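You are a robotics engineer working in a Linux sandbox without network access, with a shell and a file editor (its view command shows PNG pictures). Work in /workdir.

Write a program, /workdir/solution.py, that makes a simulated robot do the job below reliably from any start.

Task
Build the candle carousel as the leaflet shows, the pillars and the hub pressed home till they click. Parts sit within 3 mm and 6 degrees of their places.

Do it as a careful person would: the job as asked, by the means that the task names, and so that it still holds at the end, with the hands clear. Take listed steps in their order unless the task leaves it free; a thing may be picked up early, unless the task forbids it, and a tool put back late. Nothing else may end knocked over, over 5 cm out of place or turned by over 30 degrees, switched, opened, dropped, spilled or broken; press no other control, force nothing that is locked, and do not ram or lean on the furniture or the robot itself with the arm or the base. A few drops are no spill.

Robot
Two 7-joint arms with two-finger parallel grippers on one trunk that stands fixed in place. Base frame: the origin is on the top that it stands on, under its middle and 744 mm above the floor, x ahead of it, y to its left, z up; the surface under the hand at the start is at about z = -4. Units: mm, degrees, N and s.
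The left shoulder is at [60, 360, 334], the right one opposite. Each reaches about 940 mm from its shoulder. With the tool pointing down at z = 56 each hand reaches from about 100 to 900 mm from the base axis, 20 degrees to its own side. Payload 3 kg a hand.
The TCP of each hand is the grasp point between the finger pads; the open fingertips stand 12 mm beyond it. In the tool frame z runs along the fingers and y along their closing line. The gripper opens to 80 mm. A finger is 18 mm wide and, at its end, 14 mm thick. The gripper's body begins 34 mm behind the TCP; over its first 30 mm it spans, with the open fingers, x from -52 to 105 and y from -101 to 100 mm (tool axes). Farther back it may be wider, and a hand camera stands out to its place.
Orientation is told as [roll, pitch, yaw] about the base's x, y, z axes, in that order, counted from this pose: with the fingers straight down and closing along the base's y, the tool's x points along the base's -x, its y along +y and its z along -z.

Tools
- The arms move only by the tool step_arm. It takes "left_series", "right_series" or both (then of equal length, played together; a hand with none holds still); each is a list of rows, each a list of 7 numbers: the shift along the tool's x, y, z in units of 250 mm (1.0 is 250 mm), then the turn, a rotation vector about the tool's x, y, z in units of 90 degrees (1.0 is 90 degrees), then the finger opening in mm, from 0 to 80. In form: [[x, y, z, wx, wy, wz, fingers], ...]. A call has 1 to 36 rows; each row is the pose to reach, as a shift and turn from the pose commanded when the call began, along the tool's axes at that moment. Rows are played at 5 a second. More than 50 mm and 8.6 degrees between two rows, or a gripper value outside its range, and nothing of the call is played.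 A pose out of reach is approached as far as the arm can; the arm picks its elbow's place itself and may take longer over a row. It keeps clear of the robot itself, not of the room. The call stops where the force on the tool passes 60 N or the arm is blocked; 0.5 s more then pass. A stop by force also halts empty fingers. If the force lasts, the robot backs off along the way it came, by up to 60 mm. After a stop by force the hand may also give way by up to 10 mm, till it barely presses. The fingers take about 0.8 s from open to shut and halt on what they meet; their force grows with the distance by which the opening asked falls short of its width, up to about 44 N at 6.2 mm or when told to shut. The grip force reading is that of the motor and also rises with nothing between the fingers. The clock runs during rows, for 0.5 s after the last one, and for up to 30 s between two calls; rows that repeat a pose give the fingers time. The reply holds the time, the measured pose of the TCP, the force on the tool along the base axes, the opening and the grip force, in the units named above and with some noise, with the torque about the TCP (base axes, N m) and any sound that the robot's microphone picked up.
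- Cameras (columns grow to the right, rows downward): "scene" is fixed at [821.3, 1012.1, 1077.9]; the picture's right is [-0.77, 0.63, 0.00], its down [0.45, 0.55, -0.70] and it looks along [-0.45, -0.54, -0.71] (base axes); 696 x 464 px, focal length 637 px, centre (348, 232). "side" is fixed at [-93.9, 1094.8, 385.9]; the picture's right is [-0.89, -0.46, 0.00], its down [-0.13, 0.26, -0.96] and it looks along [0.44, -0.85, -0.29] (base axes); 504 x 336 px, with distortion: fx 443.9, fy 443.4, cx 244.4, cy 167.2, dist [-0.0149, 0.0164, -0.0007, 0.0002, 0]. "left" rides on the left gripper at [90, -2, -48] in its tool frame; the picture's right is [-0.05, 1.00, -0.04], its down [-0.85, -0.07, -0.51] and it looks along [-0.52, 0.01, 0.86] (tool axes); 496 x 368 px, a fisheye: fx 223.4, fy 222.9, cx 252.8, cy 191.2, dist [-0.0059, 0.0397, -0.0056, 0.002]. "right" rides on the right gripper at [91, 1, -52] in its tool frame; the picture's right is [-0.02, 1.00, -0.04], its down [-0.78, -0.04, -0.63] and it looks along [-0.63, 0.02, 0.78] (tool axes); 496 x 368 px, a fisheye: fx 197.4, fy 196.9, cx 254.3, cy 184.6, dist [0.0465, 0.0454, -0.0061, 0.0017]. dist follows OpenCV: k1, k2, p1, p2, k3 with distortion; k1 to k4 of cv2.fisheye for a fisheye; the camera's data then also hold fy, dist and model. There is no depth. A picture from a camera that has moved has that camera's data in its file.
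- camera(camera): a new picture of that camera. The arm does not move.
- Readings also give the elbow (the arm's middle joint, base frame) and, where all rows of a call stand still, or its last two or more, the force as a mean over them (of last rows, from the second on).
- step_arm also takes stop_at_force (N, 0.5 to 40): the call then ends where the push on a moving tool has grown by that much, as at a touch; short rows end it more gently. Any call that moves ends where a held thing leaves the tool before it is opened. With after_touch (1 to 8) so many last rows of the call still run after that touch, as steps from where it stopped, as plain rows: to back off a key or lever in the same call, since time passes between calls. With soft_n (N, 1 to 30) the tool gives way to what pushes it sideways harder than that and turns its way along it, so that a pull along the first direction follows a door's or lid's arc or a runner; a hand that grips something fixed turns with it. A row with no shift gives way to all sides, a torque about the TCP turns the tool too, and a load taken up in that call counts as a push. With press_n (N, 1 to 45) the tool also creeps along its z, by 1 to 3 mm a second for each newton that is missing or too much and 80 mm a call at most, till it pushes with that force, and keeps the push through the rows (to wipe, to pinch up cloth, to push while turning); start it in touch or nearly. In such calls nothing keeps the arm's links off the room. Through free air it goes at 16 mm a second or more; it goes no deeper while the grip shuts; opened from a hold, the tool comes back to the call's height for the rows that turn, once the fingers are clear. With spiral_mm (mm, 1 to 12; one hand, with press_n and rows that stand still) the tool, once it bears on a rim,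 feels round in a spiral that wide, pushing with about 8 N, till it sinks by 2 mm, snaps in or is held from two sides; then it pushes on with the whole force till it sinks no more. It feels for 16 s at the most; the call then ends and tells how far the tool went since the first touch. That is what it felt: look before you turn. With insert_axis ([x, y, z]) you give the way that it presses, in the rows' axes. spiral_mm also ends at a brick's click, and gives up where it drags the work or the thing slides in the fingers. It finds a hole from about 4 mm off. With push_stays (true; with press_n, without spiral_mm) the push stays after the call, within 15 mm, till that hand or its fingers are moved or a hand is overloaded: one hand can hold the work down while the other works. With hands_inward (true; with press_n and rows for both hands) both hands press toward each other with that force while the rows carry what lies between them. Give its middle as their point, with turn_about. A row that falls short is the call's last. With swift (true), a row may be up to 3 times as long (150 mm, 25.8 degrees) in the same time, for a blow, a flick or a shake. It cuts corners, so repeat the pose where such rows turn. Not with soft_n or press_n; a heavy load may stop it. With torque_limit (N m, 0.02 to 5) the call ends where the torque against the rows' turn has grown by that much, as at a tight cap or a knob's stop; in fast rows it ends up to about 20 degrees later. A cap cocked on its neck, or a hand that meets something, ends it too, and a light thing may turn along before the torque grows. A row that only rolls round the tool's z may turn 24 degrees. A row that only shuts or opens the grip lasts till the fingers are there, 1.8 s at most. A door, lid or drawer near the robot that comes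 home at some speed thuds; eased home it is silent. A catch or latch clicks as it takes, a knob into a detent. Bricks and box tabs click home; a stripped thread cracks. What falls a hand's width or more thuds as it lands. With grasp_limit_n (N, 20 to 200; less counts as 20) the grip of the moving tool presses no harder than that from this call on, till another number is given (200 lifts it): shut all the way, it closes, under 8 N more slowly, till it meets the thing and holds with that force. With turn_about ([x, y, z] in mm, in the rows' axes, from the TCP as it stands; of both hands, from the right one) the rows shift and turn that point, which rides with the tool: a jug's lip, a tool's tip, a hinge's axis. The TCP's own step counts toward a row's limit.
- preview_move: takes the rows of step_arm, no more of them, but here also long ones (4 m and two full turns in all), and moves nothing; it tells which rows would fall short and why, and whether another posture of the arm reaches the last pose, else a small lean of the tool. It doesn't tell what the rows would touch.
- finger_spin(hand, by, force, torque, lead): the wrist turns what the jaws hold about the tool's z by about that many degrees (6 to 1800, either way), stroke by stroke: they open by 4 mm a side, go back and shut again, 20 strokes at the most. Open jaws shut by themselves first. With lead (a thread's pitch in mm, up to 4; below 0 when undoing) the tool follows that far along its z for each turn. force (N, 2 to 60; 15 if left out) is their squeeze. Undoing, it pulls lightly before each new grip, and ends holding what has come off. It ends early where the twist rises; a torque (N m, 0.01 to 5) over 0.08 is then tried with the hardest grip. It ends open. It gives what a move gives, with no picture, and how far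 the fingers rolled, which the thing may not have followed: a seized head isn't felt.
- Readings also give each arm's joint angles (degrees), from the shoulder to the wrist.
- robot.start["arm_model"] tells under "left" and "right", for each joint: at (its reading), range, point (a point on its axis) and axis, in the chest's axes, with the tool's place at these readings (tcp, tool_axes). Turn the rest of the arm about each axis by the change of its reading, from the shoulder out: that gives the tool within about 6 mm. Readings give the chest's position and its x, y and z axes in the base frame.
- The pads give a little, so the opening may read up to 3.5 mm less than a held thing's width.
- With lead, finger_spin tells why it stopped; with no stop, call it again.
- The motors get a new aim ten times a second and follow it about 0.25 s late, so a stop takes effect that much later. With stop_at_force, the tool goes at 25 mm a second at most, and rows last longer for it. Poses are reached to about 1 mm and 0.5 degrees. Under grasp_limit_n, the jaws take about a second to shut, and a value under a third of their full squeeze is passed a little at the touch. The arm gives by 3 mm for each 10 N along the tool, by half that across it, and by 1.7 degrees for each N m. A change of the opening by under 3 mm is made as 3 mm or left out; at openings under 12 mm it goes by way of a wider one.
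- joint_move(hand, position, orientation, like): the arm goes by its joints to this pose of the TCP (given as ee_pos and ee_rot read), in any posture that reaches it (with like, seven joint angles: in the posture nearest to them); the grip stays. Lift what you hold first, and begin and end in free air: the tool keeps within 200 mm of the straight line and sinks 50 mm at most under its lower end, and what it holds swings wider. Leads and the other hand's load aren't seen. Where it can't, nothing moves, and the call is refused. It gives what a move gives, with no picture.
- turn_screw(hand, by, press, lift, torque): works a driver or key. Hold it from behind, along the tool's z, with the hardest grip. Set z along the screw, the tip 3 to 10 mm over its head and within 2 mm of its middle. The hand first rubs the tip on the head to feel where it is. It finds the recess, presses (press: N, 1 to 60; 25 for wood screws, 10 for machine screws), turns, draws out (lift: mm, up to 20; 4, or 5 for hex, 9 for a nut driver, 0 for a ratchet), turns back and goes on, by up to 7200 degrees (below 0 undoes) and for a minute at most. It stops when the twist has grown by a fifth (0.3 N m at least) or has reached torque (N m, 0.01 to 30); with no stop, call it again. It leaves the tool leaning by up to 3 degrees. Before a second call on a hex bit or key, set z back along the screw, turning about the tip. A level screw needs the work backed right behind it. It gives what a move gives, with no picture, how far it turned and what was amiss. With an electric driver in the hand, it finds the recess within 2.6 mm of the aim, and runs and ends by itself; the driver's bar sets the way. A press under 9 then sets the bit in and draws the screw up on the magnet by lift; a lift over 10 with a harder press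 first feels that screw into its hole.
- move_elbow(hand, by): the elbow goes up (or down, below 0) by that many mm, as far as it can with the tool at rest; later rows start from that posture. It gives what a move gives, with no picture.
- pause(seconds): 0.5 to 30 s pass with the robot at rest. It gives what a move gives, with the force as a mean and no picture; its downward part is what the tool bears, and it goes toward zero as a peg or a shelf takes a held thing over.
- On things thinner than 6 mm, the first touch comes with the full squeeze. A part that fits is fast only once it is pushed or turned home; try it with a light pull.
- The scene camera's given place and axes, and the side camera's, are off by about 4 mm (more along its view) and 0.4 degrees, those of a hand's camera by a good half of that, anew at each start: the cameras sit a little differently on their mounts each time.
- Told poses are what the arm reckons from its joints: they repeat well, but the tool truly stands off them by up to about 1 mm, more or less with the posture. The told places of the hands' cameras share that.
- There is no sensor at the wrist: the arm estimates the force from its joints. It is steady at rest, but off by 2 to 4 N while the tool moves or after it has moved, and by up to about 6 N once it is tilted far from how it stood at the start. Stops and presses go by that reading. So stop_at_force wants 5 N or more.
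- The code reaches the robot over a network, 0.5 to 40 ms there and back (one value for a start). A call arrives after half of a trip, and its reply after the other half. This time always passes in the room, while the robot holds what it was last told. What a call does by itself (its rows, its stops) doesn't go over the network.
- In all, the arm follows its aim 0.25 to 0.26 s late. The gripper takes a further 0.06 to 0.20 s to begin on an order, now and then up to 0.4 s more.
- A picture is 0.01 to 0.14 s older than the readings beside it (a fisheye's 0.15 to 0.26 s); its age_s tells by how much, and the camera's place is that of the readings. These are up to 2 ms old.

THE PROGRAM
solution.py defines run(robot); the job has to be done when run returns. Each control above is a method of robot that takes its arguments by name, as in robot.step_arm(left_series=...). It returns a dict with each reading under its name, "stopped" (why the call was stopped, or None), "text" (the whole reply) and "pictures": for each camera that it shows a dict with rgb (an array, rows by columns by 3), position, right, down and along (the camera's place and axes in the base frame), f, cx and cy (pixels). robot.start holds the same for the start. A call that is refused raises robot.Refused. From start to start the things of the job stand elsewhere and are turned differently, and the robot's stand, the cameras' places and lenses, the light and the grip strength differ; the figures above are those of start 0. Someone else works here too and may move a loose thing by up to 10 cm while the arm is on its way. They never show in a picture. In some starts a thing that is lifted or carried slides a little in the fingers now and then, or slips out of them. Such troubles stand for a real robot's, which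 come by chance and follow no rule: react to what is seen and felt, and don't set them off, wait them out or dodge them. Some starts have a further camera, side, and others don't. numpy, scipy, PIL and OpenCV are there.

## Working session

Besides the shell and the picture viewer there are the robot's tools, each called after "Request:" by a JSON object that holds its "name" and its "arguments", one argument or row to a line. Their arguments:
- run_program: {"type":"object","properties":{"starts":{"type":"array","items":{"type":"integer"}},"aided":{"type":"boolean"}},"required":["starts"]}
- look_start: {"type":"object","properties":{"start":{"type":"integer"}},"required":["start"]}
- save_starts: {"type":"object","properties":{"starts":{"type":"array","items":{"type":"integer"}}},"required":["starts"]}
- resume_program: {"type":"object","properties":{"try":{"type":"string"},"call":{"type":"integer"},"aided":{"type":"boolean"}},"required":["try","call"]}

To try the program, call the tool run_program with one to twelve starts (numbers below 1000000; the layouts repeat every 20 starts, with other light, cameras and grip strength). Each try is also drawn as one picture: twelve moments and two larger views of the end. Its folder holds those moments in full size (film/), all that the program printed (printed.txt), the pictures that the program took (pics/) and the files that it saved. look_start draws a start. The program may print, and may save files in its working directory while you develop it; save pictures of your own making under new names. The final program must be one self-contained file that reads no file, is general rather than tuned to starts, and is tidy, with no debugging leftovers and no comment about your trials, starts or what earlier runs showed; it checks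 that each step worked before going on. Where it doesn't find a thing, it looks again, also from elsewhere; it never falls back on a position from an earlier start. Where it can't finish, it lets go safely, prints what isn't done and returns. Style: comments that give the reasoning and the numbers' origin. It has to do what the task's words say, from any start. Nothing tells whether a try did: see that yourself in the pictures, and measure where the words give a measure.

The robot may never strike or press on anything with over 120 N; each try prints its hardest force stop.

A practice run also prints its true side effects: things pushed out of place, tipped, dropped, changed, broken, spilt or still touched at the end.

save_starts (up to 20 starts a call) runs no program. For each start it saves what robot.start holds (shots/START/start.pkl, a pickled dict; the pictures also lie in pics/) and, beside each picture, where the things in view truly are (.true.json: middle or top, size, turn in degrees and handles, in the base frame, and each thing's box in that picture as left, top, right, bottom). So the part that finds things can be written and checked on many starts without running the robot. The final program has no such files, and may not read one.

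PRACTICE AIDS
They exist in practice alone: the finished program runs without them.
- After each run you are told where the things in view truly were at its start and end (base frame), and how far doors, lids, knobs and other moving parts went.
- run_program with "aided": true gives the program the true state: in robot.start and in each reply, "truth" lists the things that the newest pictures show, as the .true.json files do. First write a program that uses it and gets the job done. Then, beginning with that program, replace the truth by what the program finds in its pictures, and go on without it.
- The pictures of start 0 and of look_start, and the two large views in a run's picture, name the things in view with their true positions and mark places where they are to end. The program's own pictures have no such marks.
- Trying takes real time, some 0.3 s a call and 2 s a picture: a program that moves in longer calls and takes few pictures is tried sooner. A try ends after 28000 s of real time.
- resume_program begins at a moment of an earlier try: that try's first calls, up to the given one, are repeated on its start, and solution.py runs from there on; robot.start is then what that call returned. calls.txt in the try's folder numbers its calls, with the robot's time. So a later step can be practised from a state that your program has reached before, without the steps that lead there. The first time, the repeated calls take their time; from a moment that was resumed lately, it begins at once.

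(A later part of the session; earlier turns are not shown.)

```bash
cd /workdir && cat src/d_solid.py src/e_parts.py
```

```text
# ---------------------------------------------------------------------------
# Shapes: the same solids give outlines to the cameras and clearances to the planner
# ---------------------------------------------------------------------------
# A colour is the point (ln(red / green), ln(blue / green)) of a balanced picture; it hardly moves with
# shading or exposure. A paint is a sector of that plane, which holds some 90% of its pixels:
# (direction, half angle, least and greatest distance from grey).
PAINTS = {
    "red": (-6, 25, 0.4, 3),
    "wood": (-61, 15, 0.2, 0.55),
    "brass": (-68, 16, 0.4, 3),
    "yellow": (-78, 11, 0.5, 3),
    "orange": (-55, 15, 0.35, 1.1),
    "green": (-138, 13, 0.35, 3),
    "tray": (-172, 14, 0.15, 0.6),
    "brown": (-28, 20, 0.15, 0.55),
    "print": (-40, 35, 0.15, 3),
    "steel": (0, 180, 1e-3, 0.35),
    "white": (0, 180, 1e-3, 0.13),
    "dark": (0, 180, 1e-3, 3),
}
PAINT = {name: index for index, name in enumerate(PAINTS)}
PAINT_TABLE = np.array(list(PAINTS.values()))


def turned(paint, profile, at=(0, 0)):
    """Cone frustums about an upright axis, from (radius, height) pairs that rise."""
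    return [("cone", (at[0], at[1], r0, z0, r1, z1, PAINT[paint]))
            for (r0, z0), (r1, z1) in zip(profile, profile[1:]) if z1 > z0]


def rod(paint, radius, z0, z1, at=(0, 0)):
    return turned(paint, [(radius, z0), (radius, z1)], at)


def hull(paint, corners):
    return [("hull", (np.array(corners, float), PAINT[paint]))]


def box(paint, xs, ys, zs, frame=np.eye(4)):
    return hull(paint, apply(frame, [(x, y, z) for x in xs for y in ys for z in zs]))


def spread(a, b, spacing):
    """Points between a and b, the ends left out, and the line's direction at each."""
    count = max(1, int(round(norm(b - a) / spacing)))
    return a + np.outer((np.arange(count) + 0.5) / count, b - a), np.tile(unit(b - a), (count, 1))


class Shape:
    """A union of painted frustums and convex hulls."""

    def __init__(self, solids, scale=1.0):
        self.cones = np.array([data for kind, data in solids if kind == "cone"], float).reshape(-1, 7)
        self.cones[:, :6] *= scale
        self.hulls, self.edges = [], []
        self.core = [spot for cone in self.cones for spot in self._core(*cone)]  # (point, paint) well inside
        for corners, paint in (data for kind, data in solids if kind == "hull"):
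            mesh = ConvexHull(corners * scale)
            self.core += [(0.4 * mesh.points.mean(0) + 0.6 * corner, paint) for corner in mesh.points[::3]]
            self.hulls.append((np.unique(mesh.equations.round(5), axis=0), paint))
            for face, others in enumerate(mesh.neighbors):
                for k, other in enumerate(others):
                    if face < other and mesh.equations[face, :3] @ mesh.equations[other, :3] < 0.999:
                        self.edges.append(mesh.points[np.delete(mesh.simplices[face], k)])
        self.rims = np.unique(np.vstack([self.cones[:, :4], self.cones[:, [0, 1, 4, 5]]]), axis=0)
        self.skin = self._skin()
        self.middle = (self.skin.min(0) + self.skin.max(0)) / 2
        self.radius = norm(self.skin - self.middle).max() + 3

    @staticmethod
    def _core(x, y, r0, z0, r1, z1, paint):
        if r1 > 20 or z1 - z0 < 0.5:
            return [(vec(x, y, 0) + polar(r1 - 5, angle, z1), int(paint)) for angle in range(0, 360, 60)]
        return [(point, int(paint)) for point in spread(vec(x, y, z0), vec(x, y, z1), 15)[0]]

    @staticmethod
    def _ring(x, y, radius, z, spacing):
        count = 2 * max(3, int(np.pi * radius / spacing))
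        angle = np.arange(count) * 2 * np.pi / count
        c, s = np.cos(angle), np.sin(angle)
        return np.c_[x + radius * c, y + radius * s, z + 0 * c], np.c_[-s, c, 0 * c]

    def _skin(self):
        """Points about 6 mm apart on the edges and the round walls."""
        points = [np.vstack([a, b, spread(a, b, 6)[0]]) for a, b in self.edges]
        for x, y, r0, z0, r1, z1, _ in self.cones:
            for share in np.linspace(0, 1, 2 + int((z1 - z0) / 6)):
                points.append(self._ring(x, y, r0 + share * (r1 - r0), z0 + share * (z1 - z0), 6)[0])
        points = np.vstack(points)
        return points[np.unique(np.round(points / 2.5), axis=0, return_index=True)[1]]

    def creases(self, eye, spacing):
        """Points and tangents of all lines that may be an outline as seen from eye."""
        lines = [spread(a, b, spacing) for a, b in self.edges]
        lines += [self._ring(*rim, spacing) for rim in self.rims]
        for x, y, r0, z0, r1, z1, _ in self.cones:
            away = eye - vec(x, y, 0)
            cosine = (r0 + (r1 - r0) * (eye[2] - z0) / (z1 - z0)) / max(norm(away[:2]), 1e-6)
            if abs(cosine) < 1 and z1 - z0 > 1:
                for side in (-1, 1):
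                    angle = bearing(away) + side * np.degrees(np.arccos(cosine))
                    a, b = vec(x, y, 0) + polar(r0, angle, z0), vec(x, y, 0) + polar(r1, angle, z1)
                    shortening = norm(np.cross(unit(b - a), unit(a - eye)))
                    lines.append(spread(a, b, spacing / max(shortening, 0.1)))
        return np.vstack([line[0] for line in lines]), np.vstack([line[1] for line in lines])

    def cast(self, eye, rays):
        """How far each ray from eye goes till it meets the shape (inf if never), and the paint there."""
        depths, paints = [], []
        with np.errstate(all="ignore"):
            if len(self.cones):
                x, y, r0, z0, r1, z1, paint = self.cones.T[:, :, None]
                slope = (r1 - r0) / (z1 - z0)
                ox, oy, radius = eye[0] - x, eye[1] - y, r0 + slope * (eye[2] - z0)
                dx, dy, dz = rays.T
                a = dx * dx + dy * dy - (slope * dz) ** 2
                b = ox * dx + oy * dy - radius * slope * dz
                c = ox * ox + oy * oy - radius * radius
                ends = (z0 - eye[2]) / dz, (z1 - eye[2]) / dz
                enter, leave = np.maximum(np.minimum(*ends), 0), np.maximum(*ends)
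                depth = np.where(((a * enter + 2 * b) * enter + c <= 0) & (leave > 0), enter, np.inf)
                for sign in (-1, 1):
                    wall = (-b + sign * np.sqrt(b * b - a * c)) / a
                    depth = np.where((wall > enter) & (wall < leave) & (wall < depth), wall, depth)
                depths += list(depth)
                paints += list(paint[:, 0])
            for planes, paint in self.hulls:
                facing = planes[:, :3] @ rays.T
                reach = -(planes[:, :3] @ eye + planes[:, 3])[:, None] / facing
                enter = np.where(facing < 0, reach, 0).max(0)
                leave = np.where(facing >= 0, reach, np.inf).min(0)
                depths.append(np.where(enter < leave, enter, np.inf))
                paints.append(paint)
        depths = np.array(depths)
        return depths.min(0), np.array(paints, int)[depths.argmin(0)]

    def distance(self, points):
        """A lower bound of the points' distances from the shape; below 0 inside."""
        best = np.full(len(points), np.inf)
        for planes, _ in self.hulls:
            best = np.minimum(best, (planes[:, :3] @ points.T + planes[:, 3:]).max(0))
        for x, y, r0, z0, r1, z1, _ in self.cones:
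            radial = np.hypot(points[:, 0] - x, points[:, 1] - y) - max(r0, r1)
            best = np.minimum(best, np.maximum(radial, np.maximum(z0 - points[:, 2], points[:, 2] - z1)))
        return best



# The parts, measured in close pictures and brought to a base of 200 mm. Each has its origin in the
# middle of its foot. One factor, found from the base at each start, scales them all.
PILLAR_RING, CANDLE_RING, PEG_RING, VANE_RING = 74.0, 80.0, 35.0, 20.0
SPOTS = {"toadstool": ("red", 30), "bell": ("yellow", 150), "tree": ("green", 270)}
SHEET = pose((0, 0, 8), turn((0, 32.5, 0)))  # the leaflet leans back


def base_solids():
    solids = turned("wood", [(100, 14.8), (100, 17), (94.4, 22.5)]) + rod("brass", 8.8, 22.5, 46)
    for k in range(3):
        cup = polar(CANDLE_RING, 30 + 120 * k)
        solids += rod("red", 11.3, 22.5, 40, polar(PILLAR_RING, 90 + 120 * k))
        solids += rod("brass", 15.3, 22.5, 23.5, cup) + rod("brass", 10.4, 22.5, 38, cup)
    return solids


def disc_solids():
    solids = rod("white", 52, 0, 6.8) + rod("red", 8.6, 6.8, 34.5)
    for paint, angle in SPOTS.values():
        at = polar(PEG_RING, angle)
        solids += rod(paint, 12.1, 6.8, 7, at) + rod("brass", 2.5, 6.8, 16.5, at)
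    return solids


def crown_solids():
    solids = rod("red", 13.9, 0, 21)
    for angle in (90, 210, 330):
        solids += rod("red", 11.2, 0, 9, polar(PILLAR_RING, angle))
        solids += box("red", (0, PILLAR_RING), (-7.3, 7.3), (0.2, 8.7), upright((0, 0, 0), angle))
    return solids


def hub_solids():
    solids = rod("brass", 8.6, 0, 16) + turned("wood", [(24.7, 16), (29.1, 20.7), (29.1, 39.2)])
    for angle in range(0, 360, 60):
        solids += box("dark", (-4.6, 4.6), (-4.6, 4.6), (39.2, 39.3), upright(polar(VANE_RING, angle), angle))
    return solids


def vane_solids():
    """The blade points along x and is pitched about it."""
    blade = [(x, side * y, z) for x, y in ((32, 9.2), (86.2, 19.7), (90.7, 18), (93.8, 13.5))
             for side in (-1, 1) for z in (-1, 1)]
    return (box("wood", (-4, 4), (-4, 4), (0, 17.5)) + box("wood", (-5, 34.8), (-6, 6), (17.5, 31))
            + hull("orange", apply(pose((0, 0, 24.6), turn((30.4, 0, 0))), blade)))


def leaflet_solids():
    """An A3 sheet on its stand, with its boldest drawings as ellipses."""
    solids = box("white", (0, 5), (-207, 207), (0, 297), SHEET)
    angles = np.radians(np.arange(0, 360, 45))
    for y, z, wide, high in ((152, 211, 47, 28), (-119, 44, 35, 35), (29, 23, 23, 14), (-146, 136, 13, 12)):
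        solids += hull("print", apply(SHEET, [(x, y + wide * np.cos(a), z + high * np.sin(a))
                                              for a in angles for x in (-0.1, 0)]))
    return solids


FOOT = rod("wood", 11, 0, 14)
SOLIDS = {
    "leaflet": leaflet_solids(),
    "base": base_solids(),
    "spindle": turned("steel", [(1.3, 0), (3, 2.5), (3, 202), (2.2, 202), (2.2, 213), (0.8, 215)])
    + rod("brass", 7, 26.8, 30),
    "disc": disc_solids(),
    "bell": FOOT + turned("yellow", [(14.1, 13.5), (10.2, 25), (9.4, 34), (8.4, 38.5), (5, 45), (2.8, 45), (2.8, 50)]),
    "toadstool": FOOT + turned("white", [(7.4, 14), (6, 31)]) + turned("red", [(7, 31), (14, 33), (13.3, 39.7)])
    + turned("white", [(13.3, 39.7), (12, 42.2)]) + turned("red", [(12, 42.2), (6.7, 48)]),
    "tree": FOOT + turned("green", [(13.9, 13.7), (7, 29), (11.4, 29), (5.7, 44.5), (7.9, 44.5), (1.3, 62)]),
    "candle": turned("red", [(5.9, 0), (6.9, 1.5), (7, 66), (3.7, 72.2)]),
    "pillar": turned("wood", [(4.8, 0), (4.8, 16), (8.9, 16), (9, 26.6), (7.1, 32.5), (8.9, 37.6), (7.7, 45.7),
                              (8.6, 94.4), (7.5, 151), (8.9, 154.6), (8.9, 166.4)]) + rod("brass", 2.8, 166.4, 178),
    "crown": crown_solids(),
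    "hub": hub_solids(),
    "vane": vane_solids(),
}


def finger_shape(opening):
    """The fingers and the gripper's body as its camera sees them."""
    solids = hull("white", [(sx * x, sy * 103, z) for sx in (-1, 1) for sy in (-1, 1)
                            for x, z in ((16, -34), (21, -45), (22, -100))])
    for side in (-1, 1):
        def section(x, ys, z):
            return [(sx * x, side * (opening / 2 + y), z) for sx in (-1, 1) for y in ys]
        for paint, ys in (("dark", (0, 9.45)), ("white", (9.45, 14.5))):
            solids += hull(paint, section(8.65, ys, -5.85) + section(8.65, ys, 9) + section(6.65, ys, 11))
        solids += hull("white", section(8.65, (9.45, 14.5), -5.85) + section(10.5, (18, 26), -25))
        solids += hull("white", section(10.5, (8, 26), -24) + section(10.5, (8, 26), -36))
    return Shape(solids)


def hand_shape(opening, lens):
    """All that rides on the tool, for clearances; lens is the camera's place in the tool's frame."""
    solids = hull("white", [(sx * x, sy * y, z) for sx in (-1, 1) for sy in (-1, 1)
                            for x, y, z in ((16, 102, -34), (21, 104, -45), (23, 104, -92), (20, 95, -102))])
    for side in (-1, 1):
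        def section(x, ys, z):
            return [(sx * x, side * (opening / 2 + y), z) for sx in (-1, 1) for y in ys]
        solids += hull("white", section(9, (0, 14.5), -6) + section(9, (0, 14.5), 10) + section(7, (0, 14.5), 12))
        solids += hull("white", section(9, (6, 14.5), -6) + section(10.5, (6, 26), -25) + section(10.5, (6, 26), -34))
    solids += box("dark", (-52, -20), (-20, 20), (-90, -45))  # a box on the gripper's back
    solids += hull("dark", [lens + (x, y, z) for x, z in ((-16, -5), (4, 8), (25, -16), (5, -32)) for y in (-14, 14)])
    solids += hull("dark", [end + (0, y, z) for end in (vec(25, 0, -94), lens + (-6, 0, -19))
                            for y in (-6, 6) for z in (-6, 6)])  # the camera's stalk
    solids += rod("white", 33, -112, -90) + rod("white", 46, -190, -112)  # flange and wrist
    solids += box("dark", (40, 88), (-18, 18), (-150, -116), upright((0, 0, 0), -135))  # the wrist's handle
    return Shape(solids)
```

```bash
cd /workdir && cat src/f_vision.py
```

```text
# ---------------------------------------------------------------------------
# Seeing: a shape's outline is laid over the pictures and moved onto the edges there
# ---------------------------------------------------------------------------
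def tints(rgb):
    """ln(red / green), ln(blue / green) and ln(brightness); the 8 counts calm the grain in the dark."""
    logs = np.log(np.maximum(rgb, 0) + 8)
    return np.stack([logs[..., 0] - logs[..., 1], logs[..., 2] - logs[..., 1],
                     (logs[..., 0] + logs[..., 1]) / 2], -1)


def likeness(tint, paint):
    """From 0 to 1: how well a tint agrees with a paint."""
    hue, half_angle, least, greatest = np.moveaxis(PAINT_TABLE[paint], -1, 0)
    strength = np.hypot(tint[..., 0], tint[..., 1]) + 1e-3
    off_hue = np.abs(wrap(np.degrees(np.arctan2(tint[..., 1], tint[..., 0])) - hue)) - half_angle
    misfit = ((np.maximum(off_hue, 0) / 10) ** 2 + (np.maximum(1 - strength / least, 0) / 0.35) ** 2
              + (np.maximum(strength - greatest, 0) / 0.12) ** 2)
    return 1 / (1 + misfit ** 2)


def edge_likeness(inner, outer, paint):
    """From 0 to 1: how much it looks as if this paint ended between two tints."""
    step = inner - outer
    contrast = np.sqrt(step[..., 0] ** 2 + step[..., 1] ** 2 + 0.3 * step[..., 2] ** 2)
    contrast = np.where(paint == PAINT["dark"], -0.5 * step[..., 2], contrast)
    contrast = np.where(paint == PAINT["steel"], 2 * contrast, contrast)
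    contrast = np.where((paint == PAINT["white"]) & (step[..., 2] < -0.2), 0, contrast)
    return likeness(inner, paint) * np.clip((contrast - 0.04) / 0.25, 0, 1)


def white_balance(rgb):
    """Gains that turn the commonest near-grey, which is the table's, into grey."""
    tint = tints(rgb[::3, ::3].reshape(-1, 3).astype(float))
    tint = tint[(tint[:, 2] > np.log(50)) & (tint[:, 2] < np.log(240)), :2]
    grey = np.zeros(2)
    for window in (0.3, 0.2, 0.15, 0.1, 0.07, 0.07):
        grey = np.median(tint[norm(tint - grey) < window], axis=0)
    return np.exp(-vec(grey[0], 0, grey[1]))


def camera_pose(picture):
    axes = np.array([picture["right"], picture["down"], picture["along"]], float).T
    return pose(picture["position"], Rotation.from_matrix(axes).as_matrix())


class Camera:
    """A hand's camera: where it is told to sit on the tool, and where it is found to sit."""

    def __init__(self, picture, tool):
        self.told = inverse(tool) @ camera_pose(picture)
        self.mount = self.told.copy()
        self.gains = np.ones(3)
        self.focal = vec(picture["f"], picture["fy"])
        self.centre = vec(picture["cx"], picture["cy"]) - 0.5  # told from the corner of the first pixel
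        self.dist = np.array(picture["dist"], float)

    def pixels(self, points):
        """OpenCV's fisheye model, for points in the camera's frame."""
        off_axis = np.hypot(points[..., 0], points[..., 1]) + 1e-9
        angle = np.arctan2(off_axis, points[..., 2])
        bent = angle * np.polyval([*self.dist[::-1], 1], angle * angle)
        return self.centre + self.focal * points[..., :2] * (bent / off_axis)[..., None]


class View:
    """One picture of a hand's camera, with the hand as it stood."""

    def __init__(self, camera, picture, opening):
        self.camera = camera
        self.tool = camera_pose(picture) @ inverse(camera.told)
        self.raw = picture["rgb"]
        self.hand = finger_shape(opening)
        self.load = []  # (shape, pose) of what the hand held
        self.balance()

    def balance(self):
        self.rgb = (self.raw * self.camera.gains).astype(np.float32)
        self.tint = tints(cv2.GaussianBlur(self.rgb, (0, 0), 0.6)).astype(np.float32)
        self._patches = {}

    @property
    def frame(self):
        return self.tool @ self.camera.mount

    @property
    def eye(self):
        return self.frame[:3, 3]

    def pixels(self, points):
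        return self.camera.pixels(apply(inverse(self.frame), points))

    def shows(self, pixels):
        """Whether pixels lie in the picture and in the lens's circle, which is about as wide."""
        height, width = self.rgb.shape[:2]
        return ((pixels > 4).all(-1) & (pixels < (width - 5, height - 5)).all(-1)
                & (norm(pixels - self.camera.centre) < 0.475 * width))

    @staticmethod
    def sample(image, pixels):
        grid = pixels.reshape(len(pixels), -1, 2).astype(np.float32)
        values = cv2.remap(image, grid, None, cv2.INTER_LINEAR, borderMode=cv2.BORDER_REPLICATE)
        return values.reshape(*pixels.shape[:-1], *image.shape[2:])

    def patches(self, paint):
        """A picture that is high where this paint stands out from what is around it."""
        if paint not in self._patches:
            like = likeness(self.tint, paint).astype(np.float32)
            if paint in (PAINT["steel"], PAINT["dark"]):
                # Neither has a colour of its own: they are thin things darker than their ground.
                ground = cv2.morphologyEx(self.tint[..., 2], cv2.MORPH_CLOSE, np.ones((11, 11)))
                like *= np.clip((ground - self.tint[..., 2]) / 0.25, 0, 1)
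            self._patches[paint] = cv2.GaussianBlur(like, (0, 0), 1.2) - 0.6 * cv2.blur(like, (41, 41))
        return self._patches[paint]

    def cast(self, shape, T, points):
        """Depth and paint at which the rays toward these points meet a shape."""
        eye = apply(inverse(T), self.eye)
        rays = unit(points.reshape(-1, 3) - self.eye) @ T[:3, :3]
        depth, paint = np.full(len(rays), np.inf), np.full(len(rays), -1)
        near = norm(np.cross(rays, shape.middle - eye)) < shape.radius
        if near.any():
            depth[near], paint[near] = shape.cast(eye, rays[near])
        paint[np.isinf(depth)] = -1
        return depth.reshape(points.shape[:-1]), paint.reshape(points.shape[:-1])


class Outline:
    """The points of a shape at which a view should show one of its paints ending."""

    def __init__(self, view, shape, T, others=(), spacing=2.5, offset=np.eye(4)):
        """The shape stands at T @ offset, the points are kept in T's frame; others may hide some."""
        self.view = view
        T = T @ offset
        eye = apply(inverse(T), view.eye)
        focal = view.camera.focal[0]
        local, tangent = shape.creases(eye, spacing * max(norm(eye - shape.middle), 60) / focal)
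        points, tangent = apply(T, local), tangent @ T[:3, :3].T
        distance = norm(points - view.eye)
        # One pixel across the line; rays at these many pixels tell the paints on its two sides.
        across = unit(np.cross(tangent, points - view.eye)) * (distance / focal)[:, None]
        probes = points + vec(-1.5, -0.1, 0.1, 1.5)[:, None, None] * across
        depth, paint = view.cast(shape, T, probes)
        on_line = np.abs(depth[1:3] - distance) < 4
        # Of two paints, the nearer or the more telling one counts as the inside.
        flip = on_line[1] & (~on_line[0] | np.isin(paint[1], (PAINT["wood"], PAINT["white"])))
        keep = on_line.any(0) & (depth[1:3].min(0) > distance - 4) & (paint[1] != paint[2])
        keep &= (paint[0] == paint[1]) & (paint[2] == paint[3])
        self.whole = max(keep.sum(), 1)
        keep &= view.shows(view.pixels(points))
        probes = points[keep] + vec(-3, 3)[:, None, None] * across[keep]
        free = np.ones(keep.sum(), bool)
        for other, place in [(view.hand, view.tool), *others]:
            free &= view.cast(other, place, probes)[0].min(0, initial=np.inf) > distance[keep] - 3
        keep[keep] = free
        self.points = apply(offset, local[keep])
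        self.outward = (np.where(flip[:, None], -across, across) @ T[:3, :3] @ offset[:3, :3].T)[keep]
        self.paint = np.where(flip, paint[2], paint[1])[keep]

    def scores(self, poses, reach=1.5, count=90):
        """For each pose, the summed likeness of the outline's points, and how many were used."""
        chosen = np.unique(np.linspace(0, len(self.points) - 1, min(count, len(self.points))).astype(int))
        if not len(chosen):
            return np.zeros(len(poses)), 0
        sides = self.points[chosen] + vec(-reach, reach)[:, None, None] * self.outward[chosen]
        seen = inverse(self.view.frame) @ poses
        points = np.einsum("pij,snj->psni", seen[:, :3, :3], sides) + seen[:, None, None, :3, 3]
        tint = View.sample(self.view.tint, self.view.camera.pixels(points))
        return edge_likeness(tint[:, 0], tint[:, 1], self.paint[chosen]).sum(1), len(chosen)

    def find_edges(self, T, reach):
        """Looks up to reach pixels across the outline at pose T for the edge that belongs to it."""
        pixels = self.view.pixels(apply(T, self.points))
        self.normal = unit(self.view.pixels(apply(T, self.points + self.outward)) - pixels)
        along = self.normal[:, ::-1] * (1, -1)
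        steps = np.arange(-reach - 2, reach + 2.1, 0.5)
        grid = pixels[:, None] + steps[:, None] * self.normal[:, None]
        rgb = sum(View.sample(self.view.rgb, grid + k * along[:, None]) for k in (-1, 0, 1)) / 3
        tint = tints(rgb)
        change = ndimage.gaussian_filter1d(rgb, 1.3, axis=1, order=1)
        # Shadows and shading change all channels alike, so a change of hue counts more.
        slope = norm(change - 0.5 * change.mean(-1, keepdims=True))
        before, here, after = slope[:, 3:-5], slope[:, 4:-4], slope[:, 5:-3]
        like = edge_likeness(tint[:, 1:-7], tint[:, 8:], self.paint[:, None])
        merit = like * np.sqrt(here) * (here >= before) * (here > after)
        merit *= 1 - 0.4 * (steps[4:-4] / reach) ** 2
        best = np.arange(len(merit)), merit.argmax(1)
        bend = np.minimum(before[best] - 2 * here[best] + after[best], -1e-6)
        offset = steps[4:-4][best[1]] + 0.25 * np.clip((before[best] - after[best]) / bend, -1, 1)
        self.edges = pixels + offset[:, None] * self.normal
        self.trust = like[best] * (merit[best] > 0)

    def misses(self, T):
        return ((self.view.pixels(apply(T, self.points)) - self.edges) * self.normal).sum(1)


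def least_misses(misses, trust, start, reach):
    """Robust Gauss-Newton. The unknowns are scaled so that 1 is what each is expected to be off by."""
    x = np.array(start, float)
    for width in (reach, reach / 2, reach / 3, reach / 4):
        now = misses(x)
        J = np.array([(misses(x + 0.01 * step) - now) / 0.01 for step in np.eye(len(x))]).T
        weight = trust / (1 + (now / max(width, 0.6)) ** 2) ** 2
        x -= np.linalg.solve(J.T @ (weight[:, None] * J) + np.eye(len(x)), J.T @ (weight * now) + x)
    return x


def nudged(T, change, about):
    """T shifted by change[:3] and turned by change[3:], both in the frame about."""
    return about @ pose(change[:3], turn(change[3:])) @ inverse(about) @ T


class Sighting:
    """A pose fitted to some views. agreement: the share of the visible outline that lies on edges."""

    def __init__(self, members, views, guess, doubt, others=(), about=None, start=None, reach=4.0, in_hand=False):
        """members: (shape, offset) pairs that move as one. start: a better first pose than guess.

        doubt: by how many mm and degrees guess may be off, along the axes of the frame about.
        reach: how many mm from the first outline its edges are sought. in_hand: poses are in the tool's frame.
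        """
        about = pose(guess[:3, 3]) if about is None else about
        # The seventh unknown: blur makes all of an outline seem up to a third of a pixel wider or thinner.
        doubt = np.maximum(vec(*doubt, 0.3), 1e-4)
        x = np.zeros(7)
        if start is not None:
            lead = inverse(about) @ start @ inverse(guess) @ about
            x[:6] = np.r_[lead[:3, 3], turn_of(lead[:3, :3])] / doubt[:6]

        def place(x, view):
            T = nudged(guess, (x * doubt)[:6], about)
            return view.tool @ T if in_hand else T

        def misses(x):
            places = {view: place(x, view) for view in views}
            return np.concatenate([line.misses(places[line.view]) for line in lines]) + x[6] * doubt[6]

        self.pose, self.agreement, self.count, self.visible, self.lines = guess, 0.0, 0, 0.0, []
        for share in (1, 0.6, 0.3) if reach < 5 else (1, 0.7, 0.4, 0.15):
            lines = [Outline(view, shape, place(x, view), [*others, *([] if in_hand else view.load)], offset=offset)
                     for view in views for shape, offset in members]
            self.visible = max((len(line.points) / line.whole for line in lines[::len(members)]), default=0)
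            lines = [line for line in lines if len(line.points)]
            if not lines:
                return
            for line in lines:
                T = place(x, line.view)
                distance = norm(apply(T, line.points.mean(0)) - line.view.eye)
                pixels = np.clip(round(share * reach * line.view.camera.focal[0] / distance), 2, 14)
                line.find_edges(T, pixels)
            trust = np.concatenate([line.trust for line in lines])
            x = least_misses(misses, trust, x, pixels)
        self.pose, self.lines, self.count = nudged(guess, (x * doubt)[:6], about), lines, len(trust)
        self.agreement = (np.minimum(trust / 0.3, 1) * (np.abs(misses(x)) < 1.3)).sum() / (len(trust) + 3)


def calibrate(camera, views, shape, guess, size_doubt, others=()):
    """Corrects the camera's mount from views of the base, which stands level, and of the fingers.

    The fingers fix the camera's place on the tool, the base its axes; the views' distances
    from each other give the base's size. Returns the base's pose and that size factor.
    """
    # The mount is said to be off by a good 2 mm, more along the view, and by 0.2 degrees.
    doubt = vec(3, 3, 5, 0.3, 0.3, 0.3, 20, 20, 20, 10, size_doubt)

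    def settle(x):
        change = x * doubt
        camera.mount = camera.told @ pose(change[:3], turn(change[3:6]))
        T = pose(guess[:3, 3] + change[6:9], turn(UP * change[9]) @ guess[:3, :3])
        return T, 1 + change[10]

    def misses(x):
        T, size = settle(x)
        grown = T @ np.diag([size, size, size, 1])
        return np.concatenate([line.misses(grown) for line in lines]
                              + [line.misses(line.view.tool) for line in pads])

    lead = inverse(camera.told) @ camera.mount
    x = np.r_[lead[:3, 3], turn_of(lead[:3, :3]), np.zeros(5)] / doubt
    for reach in (6, 4, 2.5, 2):
        T, size = settle(x)
        lines = [line for line in (Outline(view, shape, T, others) for view in views) if len(line.points)]
        pads = [pad_outline(view) for view in views]
        for line in lines:
            line.find_edges(T @ np.diag([size, size, size, 1]), reach)
        for line in pads:
            line.find_edges(line.view.tool, min(reach, 3))
        x = least_misses(misses, np.concatenate([line.trust for line in lines + pads]), x, reach)
    return settle(x)


def pad_outline(view):
    """The outline of the black pads, without their grooved inner faces."""
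    line = Outline(view, view.hand, view.tool, spacing=1.5)
    dark = line.paint == PAINT["dark"]
    keep = dark & (np.abs(line.points[:, 1]) > np.abs(line.points[dark, 1]).min() + 1.5)
    line.points, line.outward, line.paint = line.points[keep], line.outward[keep], line.paint[keep]
    return line


def grid(*ranges):
    return np.stack(np.meshgrid(*ranges, indexing="ij"), -1).reshape(-1, len(ranges)).astype(float)


def moved_copies(T, shifts):
    poses = np.tile(T, (len(shifts), 1, 1))
    poses[:, :3, 3] += shifts
    return poses


def find_pads(camera, views):
    """A first correction of the camera's place on the tool: the shift that puts the pads right."""
    for span, reach in ((9.0, 3.0), (1.8, 1.5)):
        shifts = grid(*[np.linspace(-span, span, 13)] * 3)
        score = sum(pad_outline(view).scores(view.tool @ moved_copies(np.eye(4), shifts), reach)[0]
                    for view in views)
        camera.mount = shifted(camera.mount, -shifts[score > 0.98 * score.max()].mean(0))



def likely_places(shape, views, stances, centre, radius):
    """Poses near centre at which the views show the shape's paints, the likeliest first.

    Each of the stances, poses over the origin, is tried at every point of a 3 mm grid.
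    """
    step = 3.0 if shape.radius < 200 else 9.0
    ticks = np.arange(-radius - shape.radius, radius + shape.radius, step)
    cells = (grid(ticks, ticks, [0]) + vec(*centre[:2], 0)).reshape(len(ticks), -1, 3)
    sights, layers = {}, {}

    def layer(height, paint):
        if height not in sights:
            pixels = [view.pixels(cells + height * UP) for view in views]
            weights = np.array([view.shows(at) * (300 / norm(cells - view.eye)) ** 4
                                for view, at in zip(views, pixels)])
            sights[height] = list(zip(views, pixels, weights / (weights.sum(0) + 0.05)))
        if (height, paint) not in layers:
            layers[height, paint] = sum(weight * View.sample(view.patches(paint), at)
                                        for view, at, weight in sights[height]).astype(np.float32)
        return layers[height, paint]

    best, which = np.zeros(cells.shape[:2]), np.zeros(cells.shape[:2], int)
    for index, stance in enumerate(stances):
        score = 0
        for point, paint in shape.core:
            x, y, z = apply(stance, point)
            score = score + np.roll(layer(5 * round(z / 5), paint), (round(-x / step), round(-y / step)), (0, 1))
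        which[score > best] = index
        best = np.maximum(best, score)
    peaks = (best == ndimage.maximum_filter(best, 7)) & (best > 0.1 * len(shape.core))
    peaks &= norm(cells[..., :2] - centre[:2]) < radius
    return [shifted(stances[which[peaks][k]], cells[peaks][k]) for k in np.argsort(-best[peaks])[:200]]
```

```bash
cd /workdir && cat src/g_world.py src/h_arm.py
```

```text
# ---------------------------------------------------------------------------
# What is known of the table: every thing's pose, found in pictures
# ---------------------------------------------------------------------------
TRAY_FLOOR = 4.8  # above the table
RIM_TOP, RACK_TOP = 16.0, 27.0  # trays and racks aren't sought; only the fingers go lower than these
TALLEST = 240.0  # the spindle in its bearing; the leaflet is higher only far back
# How many there are of each. They are sought in this order: the bold ones explain their colours first.
COUNTS = {"base": 1, "disc": 1, "crown": 1, "hub": 1, "vane": 6, "pillar": 3, "tree": 1, "candle": 3,
          "toadstool": 1, "bell": 1, "spindle": 1, "leaflet": 1}
# After this turn about its axis a thing looks the same. The others are round.
PERIODS = {"base": 120, "crown": 120, "hub": 60, "disc": 360, "vane": 360, "leaflet": 360}
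SEEN = 0.55  # things that are there agree with their outline by 0.7 or more, look-alikes by under 0.5


class Thing:
    """It lies loose (no parent), is held (an arm) or is mounted on another thing."""

    def __init__(self, kind, shape, T):
        self.kind, self.shape = kind, shape
        self.parent, self.local, self.seat = None, T, None
        self.doubts = 0  # how often it was taken for gone and found in its place

    @property
    def pose(self):
        return self.local if self.parent is None else self.parent.pose @ self.local

    @pose.setter
    def pose(self, T):
        self.local = T if self.parent is None else inverse(self.parent.pose) @ T

    @property
    def middle(self):
        return apply(self.pose, self.shape.middle)

    def attach(self, parent, seat=None):
        T = self.pose
        self.parent, self.seat = parent, seat
        self.pose = T

    def rides_on(self, other):
        return self is other or (isinstance(self.parent, Thing) and self.parent.rides_on(other))


def nearest(views, point, count=3):
    shown = [view for view in views if view.shows(view.pixels(point))]
    return sorted(shown, key=lambda view: norm(view.eye - point))[:count]


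class World:
    def __init__(self):
        self.things = []
        self.table = -4.0  # as the task says; the base then tells it better
        self.unknown = TALLEST  # up to this height over the table there may be things that aren't known
        self.resize(0.96)

    def resize(self, scale):
        self.scale = scale
        self.shapes = {kind: Shape(solids, 1 if kind == "leaflet" else scale) for kind, solids in SOLIDS.items()}
        for thing in self.things:
            thing.shape = self.shapes[thing.kind]

    def all(self, kind):
        return [thing for thing in self.things if thing.kind == kind]

    def the(self, kind):
        if not self.all(kind):
            raise Failed(f"the {kind} was not found")
        return self.all(kind)[0]

    def resting(self, without=()):
        """The things that no hand holds."""
        return [thing for thing in self.things
                if thing not in without and (thing.parent is None or isinstance(thing.parent, Thing))]

    def solids(self, without=()):
        return [(thing.shape, thing.pose) for thing in self.resting(without)]

    def obstacles(self, without=()):
        """Balls (x, y, z, radius) that cover the things."""
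        balls = [np.zeros((0, 4))]
        steadied = any(crown.seat for crown in self.all("crown"))
        for thing in self.resting(without):
            points, radius = thing.shape.skin, 0
            if thing.kind == "leaflet":
                points, radius = apply(SHEET, grid([0], range(-207, 208, 18), range(0, 300, 17))), 8
            elif thing.kind == "spindle" and thing.seat and not steadied:
                radius = 0.015 * points[:, 2]  # it wobbles in its bearing
            balls.append(np.c_[apply(thing.pose, points), np.zeros(len(points)) + radius])
        return np.vstack(balls)

    def stances(self, kind):
        """The poses, over the origin, in which this kind of thing is laid out."""
        foot = {"base": 0, "leaflet": 0, "crown": 11, "vane": 13.2}.get(kind, TRAY_FLOOR)  # on rests, in a rack
        lean = {"spindle": 2.5, "vane": 2}.get(kind, 0)  # the play in their holes
        if kind == "leaflet":
            yaws = range(-24, 25, 4)
        elif kind in PERIODS:
            yaws = range(0, PERIODS[kind], 10 if kind in ("disc", "hub") else 6)
        else:
            yaws = range(0, 360, 30) if lean else [0]
        return [pose(UP * (self.table + foot), turn(UP * yaw) @ turn((0, lean, 0))) for yaw in yaws]

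    def sight_loose(self, kind, views, guess, without=(), reach=5.0):
        shape = self.shapes[kind]
        middle = apply(guess, shape.middle)
        doubt = (6, 6, 3, 3, 3, 10)
        if kind == "leaflet":
            doubt, reach = (15, 15, 3, 1, 1, 6), 3 * reach
        elif kind == "crown":  # it often lies askew, on a rest or the tray's rim
            doubt, reach = (6, 6, 6, 8, 8, 10), 1.6 * reach
        elif kind == "base":
            doubt = (6, 6, 3, 0, 0, 10)
        views = nearest(views, middle, 6 if kind == "leaflet" else 3)
        return Sighting([(shape, np.eye(4))], views, guess, doubt, self.solids(without), pose(middle), reach=reach)

    def is_free(self, shape, T, without=()):
        """Whether a shape can be at T without reaching into a known thing."""
        for other, place in self.solids(without):
            if norm(apply(place, other.middle) - apply(T, shape.middle)) < other.radius + shape.radius:
                for a, b, into in ((shape, other, inverse(place) @ T), (other, shape, inverse(T) @ place)):
                    if b.distance(apply(into, [point for point, _ in a.core])).min() < -1:
                        return False
        return True

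    def search(self, kind, views, centre, radius, count=1, without=(), stances=None):
        """Up to count poses near centre at which a thing of this kind is seen that isn't known yet."""
        shape, found, tried = self.shapes[kind], [], 0
        for guess in likely_places(shape, views, stances or self.stances(kind), centre, radius):
            if not self.is_free(shape, guess, without):
                continue
            seen = self.sight_loose(kind, views, guess, without)
            if 0.3 < seen.agreement < 0.8:
                seen = self.sight_loose(kind, views, seen.pose, without)
            if kind == "disc" and seen.agreement > 0.3:  # only the colours of its spots tell these turns apart
                seen = max((self.sight_loose(kind, views, seen.pose @ upright((0, 0, 0), yaw), without)
                            for yaw in (0, 120, 240)), key=lambda seen: seen.agreement)
            if seen.agreement > SEEN and self.is_free(shape, seen.pose, without):
                found.append(seen)
            found.sort(key=lambda seen: -seen.agreement)
            middles = [apply(seen.pose, shape.middle) for seen in found]
            found = [seen for k, seen in enumerate(found)
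                     if all(norm(middles[k] - better) > (30 if kind == "vane" else 12) for better in middles[:k])]
            tried += 1
            if tried > 20 + count or sum(seen.agreement > 0.75 for seen in found) >= count:
                break
        return [seen.pose for seen in found[:count]]

    def add_missing(self, views, kinds=COUNTS):
        """Seeks all over the table what hasn't been found yet; tells whether all is known then."""
        for kind in kinds:
            missing = COUNTS[kind] - len(self.all(kind))
            if missing:
                # The leaflet stands behind the base; the parts lie anywhere within the arms' reach.
                area = (self.the("base").middle + (330, 0, 0), 260) if kind == "leaflet" else (vec(350, 0, 0), 760)
                self.things += [Thing(kind, self.shapes[kind], T) for T in self.search(kind, views, *area, missing)]
        return all(len(self.all(kind)) == COUNTS[kind] for kind in kinds)

    def is_gone(self, thing, view):
        """Whether the view shows plainly that a thing is no longer where it was."""
        if norm(thing.middle - view.eye) > 420 or thing.doubts > 1:
            return False
        line = Outline(view, thing.shape, thing.pose, self.solids([thing]) + view.load)
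        if len(line.points) < max(15, 0.4 * line.whole):
            return False
        scores, count = line.scores(moved_copies(thing.pose, grid(range(-4, 5), range(-4, 5), [0])), count=50)
        return scores.max() < 0.3 * count

    def sight_mounted(self, thing, views):
        """The base, or a part on it, together with the parts that are fixed to that one."""
        fixed = [other for other in self.things if other.parent is thing
                 and (thing.kind in ("disc", "hub") or other.kind == "pillar")]
        members = [(thing.shape, np.eye(4))] + [(other.shape, other.local) for other in fixed]
        others = self.solids([thing, *fixed])
        if thing.kind == "base":
            return Sighting(members, views, thing.pose, (6, 6, 0.1, 0, 0, 5), others, reach=5)
        if thing.kind == "spindle":  # it leans in its bearing
            return max((Sighting(members, views, guess, (1, 1, 0.5, 2, 2, 0), others, reach=9)
                        for guess in (thing.pose, thing.seat.pose)), key=lambda seen: seen.agreement)
        doubt = (1.5, 1.5, 1, 2, 2, 6)
        seen = Sighting(members, views, thing.pose, doubt, others, reach=5)
        if thing.kind in ("disc", "hub") and seen.agreement < 0.85:  # they spin freely, so every turn is tried
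            def score(T):
                found = [Outline(views[-1], shape, T, others + views[-1].load, 5, offset).scores(T[None], 4)
                         for shape, offset in members]
                return sum(score[0] for score, _ in found) / (3 + sum(count for _, count in found))
            start = max((thing.pose @ upright((0, 0, 0), yaw) for yaw in range(0, 360, 6)), key=score)
            seen = max(seen, Sighting(members, views, start, doubt, others, reach=5), key=lambda seen: seen.agreement)
        return seen


# ---------------------------------------------------------------------------
# An arm: its readings, its clearance from things, and moves that keep that clearance
# ---------------------------------------------------------------------------
CAMERA_POST = np.array([(20, 0, 40, 65), (-20, 0, 200, 45), (-60, 0, 360, 45)], float)  # between the shoulders
BERTH = 50  # the robot lets its arms come no closer to each other
TRAVEL_GAP = 22  # kept from everything on the way, where the path is known less well than at its ends


class Slipped(Failed):
    """The part has left the fingers."""


class Arm:
    def __init__(self, robot, name, world):
        self.robot, self.name, self.world = robot, name, world
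        self.side = 1 if name == "left" else -1
        self.other = None
        self.rest = pose((240, 690 * self.side, 470), tool_axes(60 * self.side))  # out of the other arm's way
        start = robot.start
        chest = pose(start["chest position"], np.array(start["chest axes"], float).T)
        self.chain = Chain(start["arm_model"][name], chest)
        self.read(start)
        self.opening = 80.0
        self.camera = Camera(start["pictures"][name], self.pose)
        self._hands = {}

    def read(self, reply):
        axes = Rotation.from_euler("xyz", reply[self.name + "_ee_rot"], degrees=True).as_matrix()
        self.pose = pose(reply[self.name + "_ee_pos"], axes @ FINGERS_DOWN)
        self.joints = vec(*reply[self.name + "_joint angles"])
        self.force = vec(*reply[self.name + "_wrist_force"])
        self.width = reply[self.name + "_gripper_width"]

    def call(self, control, **arguments):
        try:
            reply = getattr(self.robot, control)(**arguments)
        except self.robot.Refused as refusal:
            raise Failed(f"{control} was refused: {refusal}") from None
        self.read(reply)
        self.other.read(reply)
        # The thinnest part, the spindle, reads 3.5 mm or more.
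        if self.held and self.width < 2:
            raise Slipped(f"the {self.held.kind} left the fingers")
        return reply

    @property
    def held(self):
        return next((thing for thing in self.world.things if thing.parent is self), None)

    def look(self):
        self.call("pause", seconds=0.5)  # a picture is up to 0.26 s older than its readings
        view = View(self.camera, self.robot.camera(camera=self.name)["pictures"][self.name], self.width)
        view.load = [(self.held.shape, self.held.pose)] if self.held else []
        return view

    def line(self, path, speed=150.0, dwell=0, **options):
        """Moves straight to a pose, or through a list of them, at speed (mm/s), then stands for dwell rows."""
        stops = [np.eye(4), *(inverse(self.pose) @ np.reshape(path, (-1, 4, 4)))]
        rows = []
        for A, B in zip(stops, stops[1:]):
            count = max(5 * norm((B - A)[:3, 3]) / speed, norm(turn_of(A[:3, :3].T @ B[:3, :3])) / 8)
            count = int(np.clip(np.ceil(count), 1, (36 - dwell) // (len(stops) - 1)))
            poses = [between(A, B, (k + 1) / count) for k in range(count)]
            rows += [np.r_[T[:3, 3] / 250, turn_of(T[:3, :3]) / 90, self.opening].tolist() for T in poses]
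        return self.call("step_arm", **{self.name + "_series": rows + rows[-1:] * dwell}, **options)

    def move(self, path, speed=150.0):
        """A move through free air."""
        stopped = self.line(path, speed)["stopped"]
        if stopped:
            self.call("pause", seconds=1)  # emptied fingers need this long to show it
            raise Failed(f"the {self.name} arm stopped: {stopped}")

    def feel(self, goal, speed=25.0, force=7.0):
        """A slow straight move that ends at a touch; tells whether there was one."""
        return bool(self.line(goal, speed, stop_at_force=force)["stopped"])

    def settle(self, goal, carried=np.eye(4)):
        """Brings a frame that rides on the tool to goal, mending what the joints' friction leaves over."""
        self.move(goal @ inverse(carried), 100)
        for _ in range(3):
            miss = goal[:3, 3] - (self.pose @ carried)[:3, 3]
            if norm(miss[:2]) < 0.25 and abs(miss[2]) < 0.6:
                break
            self.move(shifted(self.pose, miss))

    def grip(self, opening):
        opening = float(np.clip(opening, 0, 80))
        if opening != self.opening:
            self.opening = opening
            self.line(self.pose, dwell=1)

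    def hand(self, opening):
        key = round(opening), *self.camera.mount[:3, 3].round()
        if key not in self._hands:
            self._hands[key] = hand_shape(key[0], vec(*key[1:]))
        return self._hands[key]

    def links(self, joints):
        """Balls that cover the forearm and the wrist."""
        tool, points, axes = self.chain.forward(joints)
        elbow, wrist, cheek = points[3], points[4], points[4] - 75 * axes[5]
        balls = [(*elbow, 85), (*wrist, 75), (*cheek, 62), (*apply(tool, (0, 0, -215)), 62)]
        return np.array(balls + [(*(elbow + share * (cheek - elbow)), 70) for share in (0.25, 0.5, 0.75)])

    def fixtures(self, without=()):
        """Balls that cover the things, the post and the shoulders."""
        columns = [(*arm.chain.shoulder[:2], z, radius + berth) for arm, berth in ((self, 0), (self.other, BERTH))
                   for z, radius in ((30, 85), (110, 75), (190, 75), (arm.chain.shoulder[2], 100))]
        return np.vstack([self.world.obstacles(without), CAMERA_POST, columns])

    def surroundings(self):
        """Balls that cover all that this arm must keep off: the fixtures and the other arm."""
        hand = apply(self.other.pose, self.other.hand(80).skin[::6])
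        other = np.vstack([self.other.links(self.other.joints), np.c_[hand, np.zeros(len(hand))]])
        return np.vstack([self.fixtures(), other + (0, 0, 0, BERTH)])

    def gap(self, shape, T, balls):
        """How far a shape at T stays from the balls and above what isn't known."""
        near = balls[norm(balls[:, :3] - apply(T, shape.middle)) - balls[:, 3] < shape.radius + 30]
        centres, big = apply(inverse(T), near[:, :3]), near[:, 3] > 30
        distance = shape.distance(centres)
        if big.any():  # that bound is too low so far from the shape
            distance[big] = cdist(centres[big], shape.skin).min(1)
        floor = apply(T, shape.skin)[:, 2].min() - self.world.table - self.world.unknown
        return (distance - near[:, 3]).min(initial=floor)

    def link_gap(self, joints, balls):
        return min((norm(balls[:, :3] - link[:3]) - balls[:, 3]).min(initial=link[2] - self.world.table) - link[3]
                   for link in self.links(joints))

    def room(self, tool, balls):
        """How far the hand and what it holds stay from the balls."""
        load = self.gap(self.held.shape, tool @ self.held.local, balls) if self.held else np.inf
        return min(load, self.gap(self.hand(self.width), tool, balls))

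    def is_clear(self, joints, balls):
        return self.room(self.chain.forward(joints)[0], balls) > TRAVEL_GAP and self.link_gap(joints, balls) > 5

    def can_step(self, goal):
        """Whether a short straight move to goal is free and within reach."""
        joints, balls = self.chain.solve(goal, self.joints), self.surroundings()
        return (self.chain.is_easy(joints) and self.link_gap(joints, balls) > 5
                and all(self.room(between(self.pose, goal, share), balls) > 8 for share in (0.25, 0.5, 0.75, 1)))

    def ways_up(self, joints, balls):
        """Yields the ways from this posture up into clear air, as (tool poses, last posture).

        The elbow can't fold all the way, so close to the shoulder they bend outward.
        """
        path = [self.chain.forward(joints)[0]]
        outward = unit((path[0][:3, 3] - self.chain.shoulder) * (1, 1, 0))
        for _ in range(9):
            if self.is_clear(joints, balls):
                yield path, joints
            for out in (0, 15, 35):
                T = shifted(path[-1], 40 * UP + out * outward)
                higher = self.chain.solve(T, joints)
                if self.chain.is_easy(higher) and (not out or self.room(T, balls) > min(8, self.room(path[0], balls))):
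                    break
            else:
                return
            path, joints = [*path, T], higher

    def route(self, start, posture):
        """The lowest way between postures: (path up, postures before and after crossing over, path down), or None."""
        balls = self.surroundings()
        pairs = product(self.ways_up(start, balls), self.ways_up(posture, balls))
        for (up, first), (down, last) in sorted(pairs, key=lambda pair: np.hypot(len(pair[0][0]), len(pair[1][0]))):
            shares = np.linspace(0, 1, 3 + int(np.abs((last - first) * (2, 2, 2, 2, 1, 1, 0.5)).max() / 4))
            if all(self.is_clear(first + share * (last - first), balls) for share in [*shares[3::4], *shares]):
                return up[1:], first, last, down[-2::-1]
        return None

    def travel(self, posture, route=None):
        """Rises as far as needed, crosses over by the joints and comes down to the posture."""
        route = route or self.route(self.joints, posture)
        if route is None:
            # A detour with the hand high up and far out, where it has room to turn.
            via = (self.joints + posture) / 2
            via[1:6] = -10, 0, 100, 0, 90
            first, route = self.route(self.joints, via), self.route(via, posture)
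            if not (first and route):
                raise Failed(f"the {self.name} arm has no free way")
            self.travel(via, first)
        up, first, last, down = route
        if up:
            self.move(up, 210)
            if np.abs(self.joints - first).max() > 25:  # the robot has put its elbow elsewhere
                return self.travel(posture)
        # Short legs keep the robot's own path close to the one that was checked.
        first = self.joints
        legs = 1 + int(np.abs((last - first) * (1, 1, 1, 1, 1, 1, 0.5)).max() / 80)
        for leg in range(1, legs + 1):
            joints = first + (last - first) * leg / legs
            T = self.chain.forward(joints)[0]
            angles = Rotation.from_matrix(T[:3, :3] @ FINGERS_DOWN).as_euler("xyz", degrees=True)
            reply = self.call("joint_move", hand=self.name, position=T[:3, 3].tolist(),
                              orientation=angles.tolist(), like=joints.tolist())
            if reply["stopped"]:
                self.call("pause", seconds=1)
                raise Failed(f"the {self.name} arm stopped: {reply['stopped']}")
        if down:
            self.move(down)

    @property
    def is_parked(self):
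        return norm(self.rest[:3, 3] - self.pose[:3, 3]) < 30

    def park(self):
        if not self.is_parked:
            self.travel(self.chain.postures(self.rest)[0])

    def viewpoint(self, eye, yaw, tilt):
        """The tool's pose that brings the camera to eye."""
        axes = tool_axes(yaw, tilt)
        return pose(eye - axes @ self.camera.mount[:3, 3], axes)

    def look_from(self, choices):
        """A view from the first of these tool poses that can be reached, else None."""
        balls = self.surroundings()
        for goal in choices:
            for posture in self.chain.postures(goal)[:1] if self.room(goal, balls) > TRAVEL_GAP else []:
                route = self.is_clear(posture, balls) and self.route(self.joints, posture)
                if route:
                    self.travel(posture, route)
                    return self.look()
        return None

    def look_around(self, point, distance=260.0, sides=(-50, 50)):
        """Views of a point from above, one from each side (degrees off the line from the shoulder)."""
        heading, views = bearing(point - self.chain.shoulder), []
        for side in sides:
            # Along this ray of the tool's frame the camera looks well past the fingers.
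            ray = unit(vec(-0.4, 0, 1))
            choices = (self.viewpoint(point - far * (tool_axes(heading + yaw, tilt) @ ray), heading + yaw, tilt)
                       for far in distance + vec(0, 70, 150, 250)
                       for yaw, tilt in ((side, 0), (1.7 * side, 0), (side, 15), (side / 2, 40)))
            views.append(self.look_from(choices))
        return [view for view in views if view]
```

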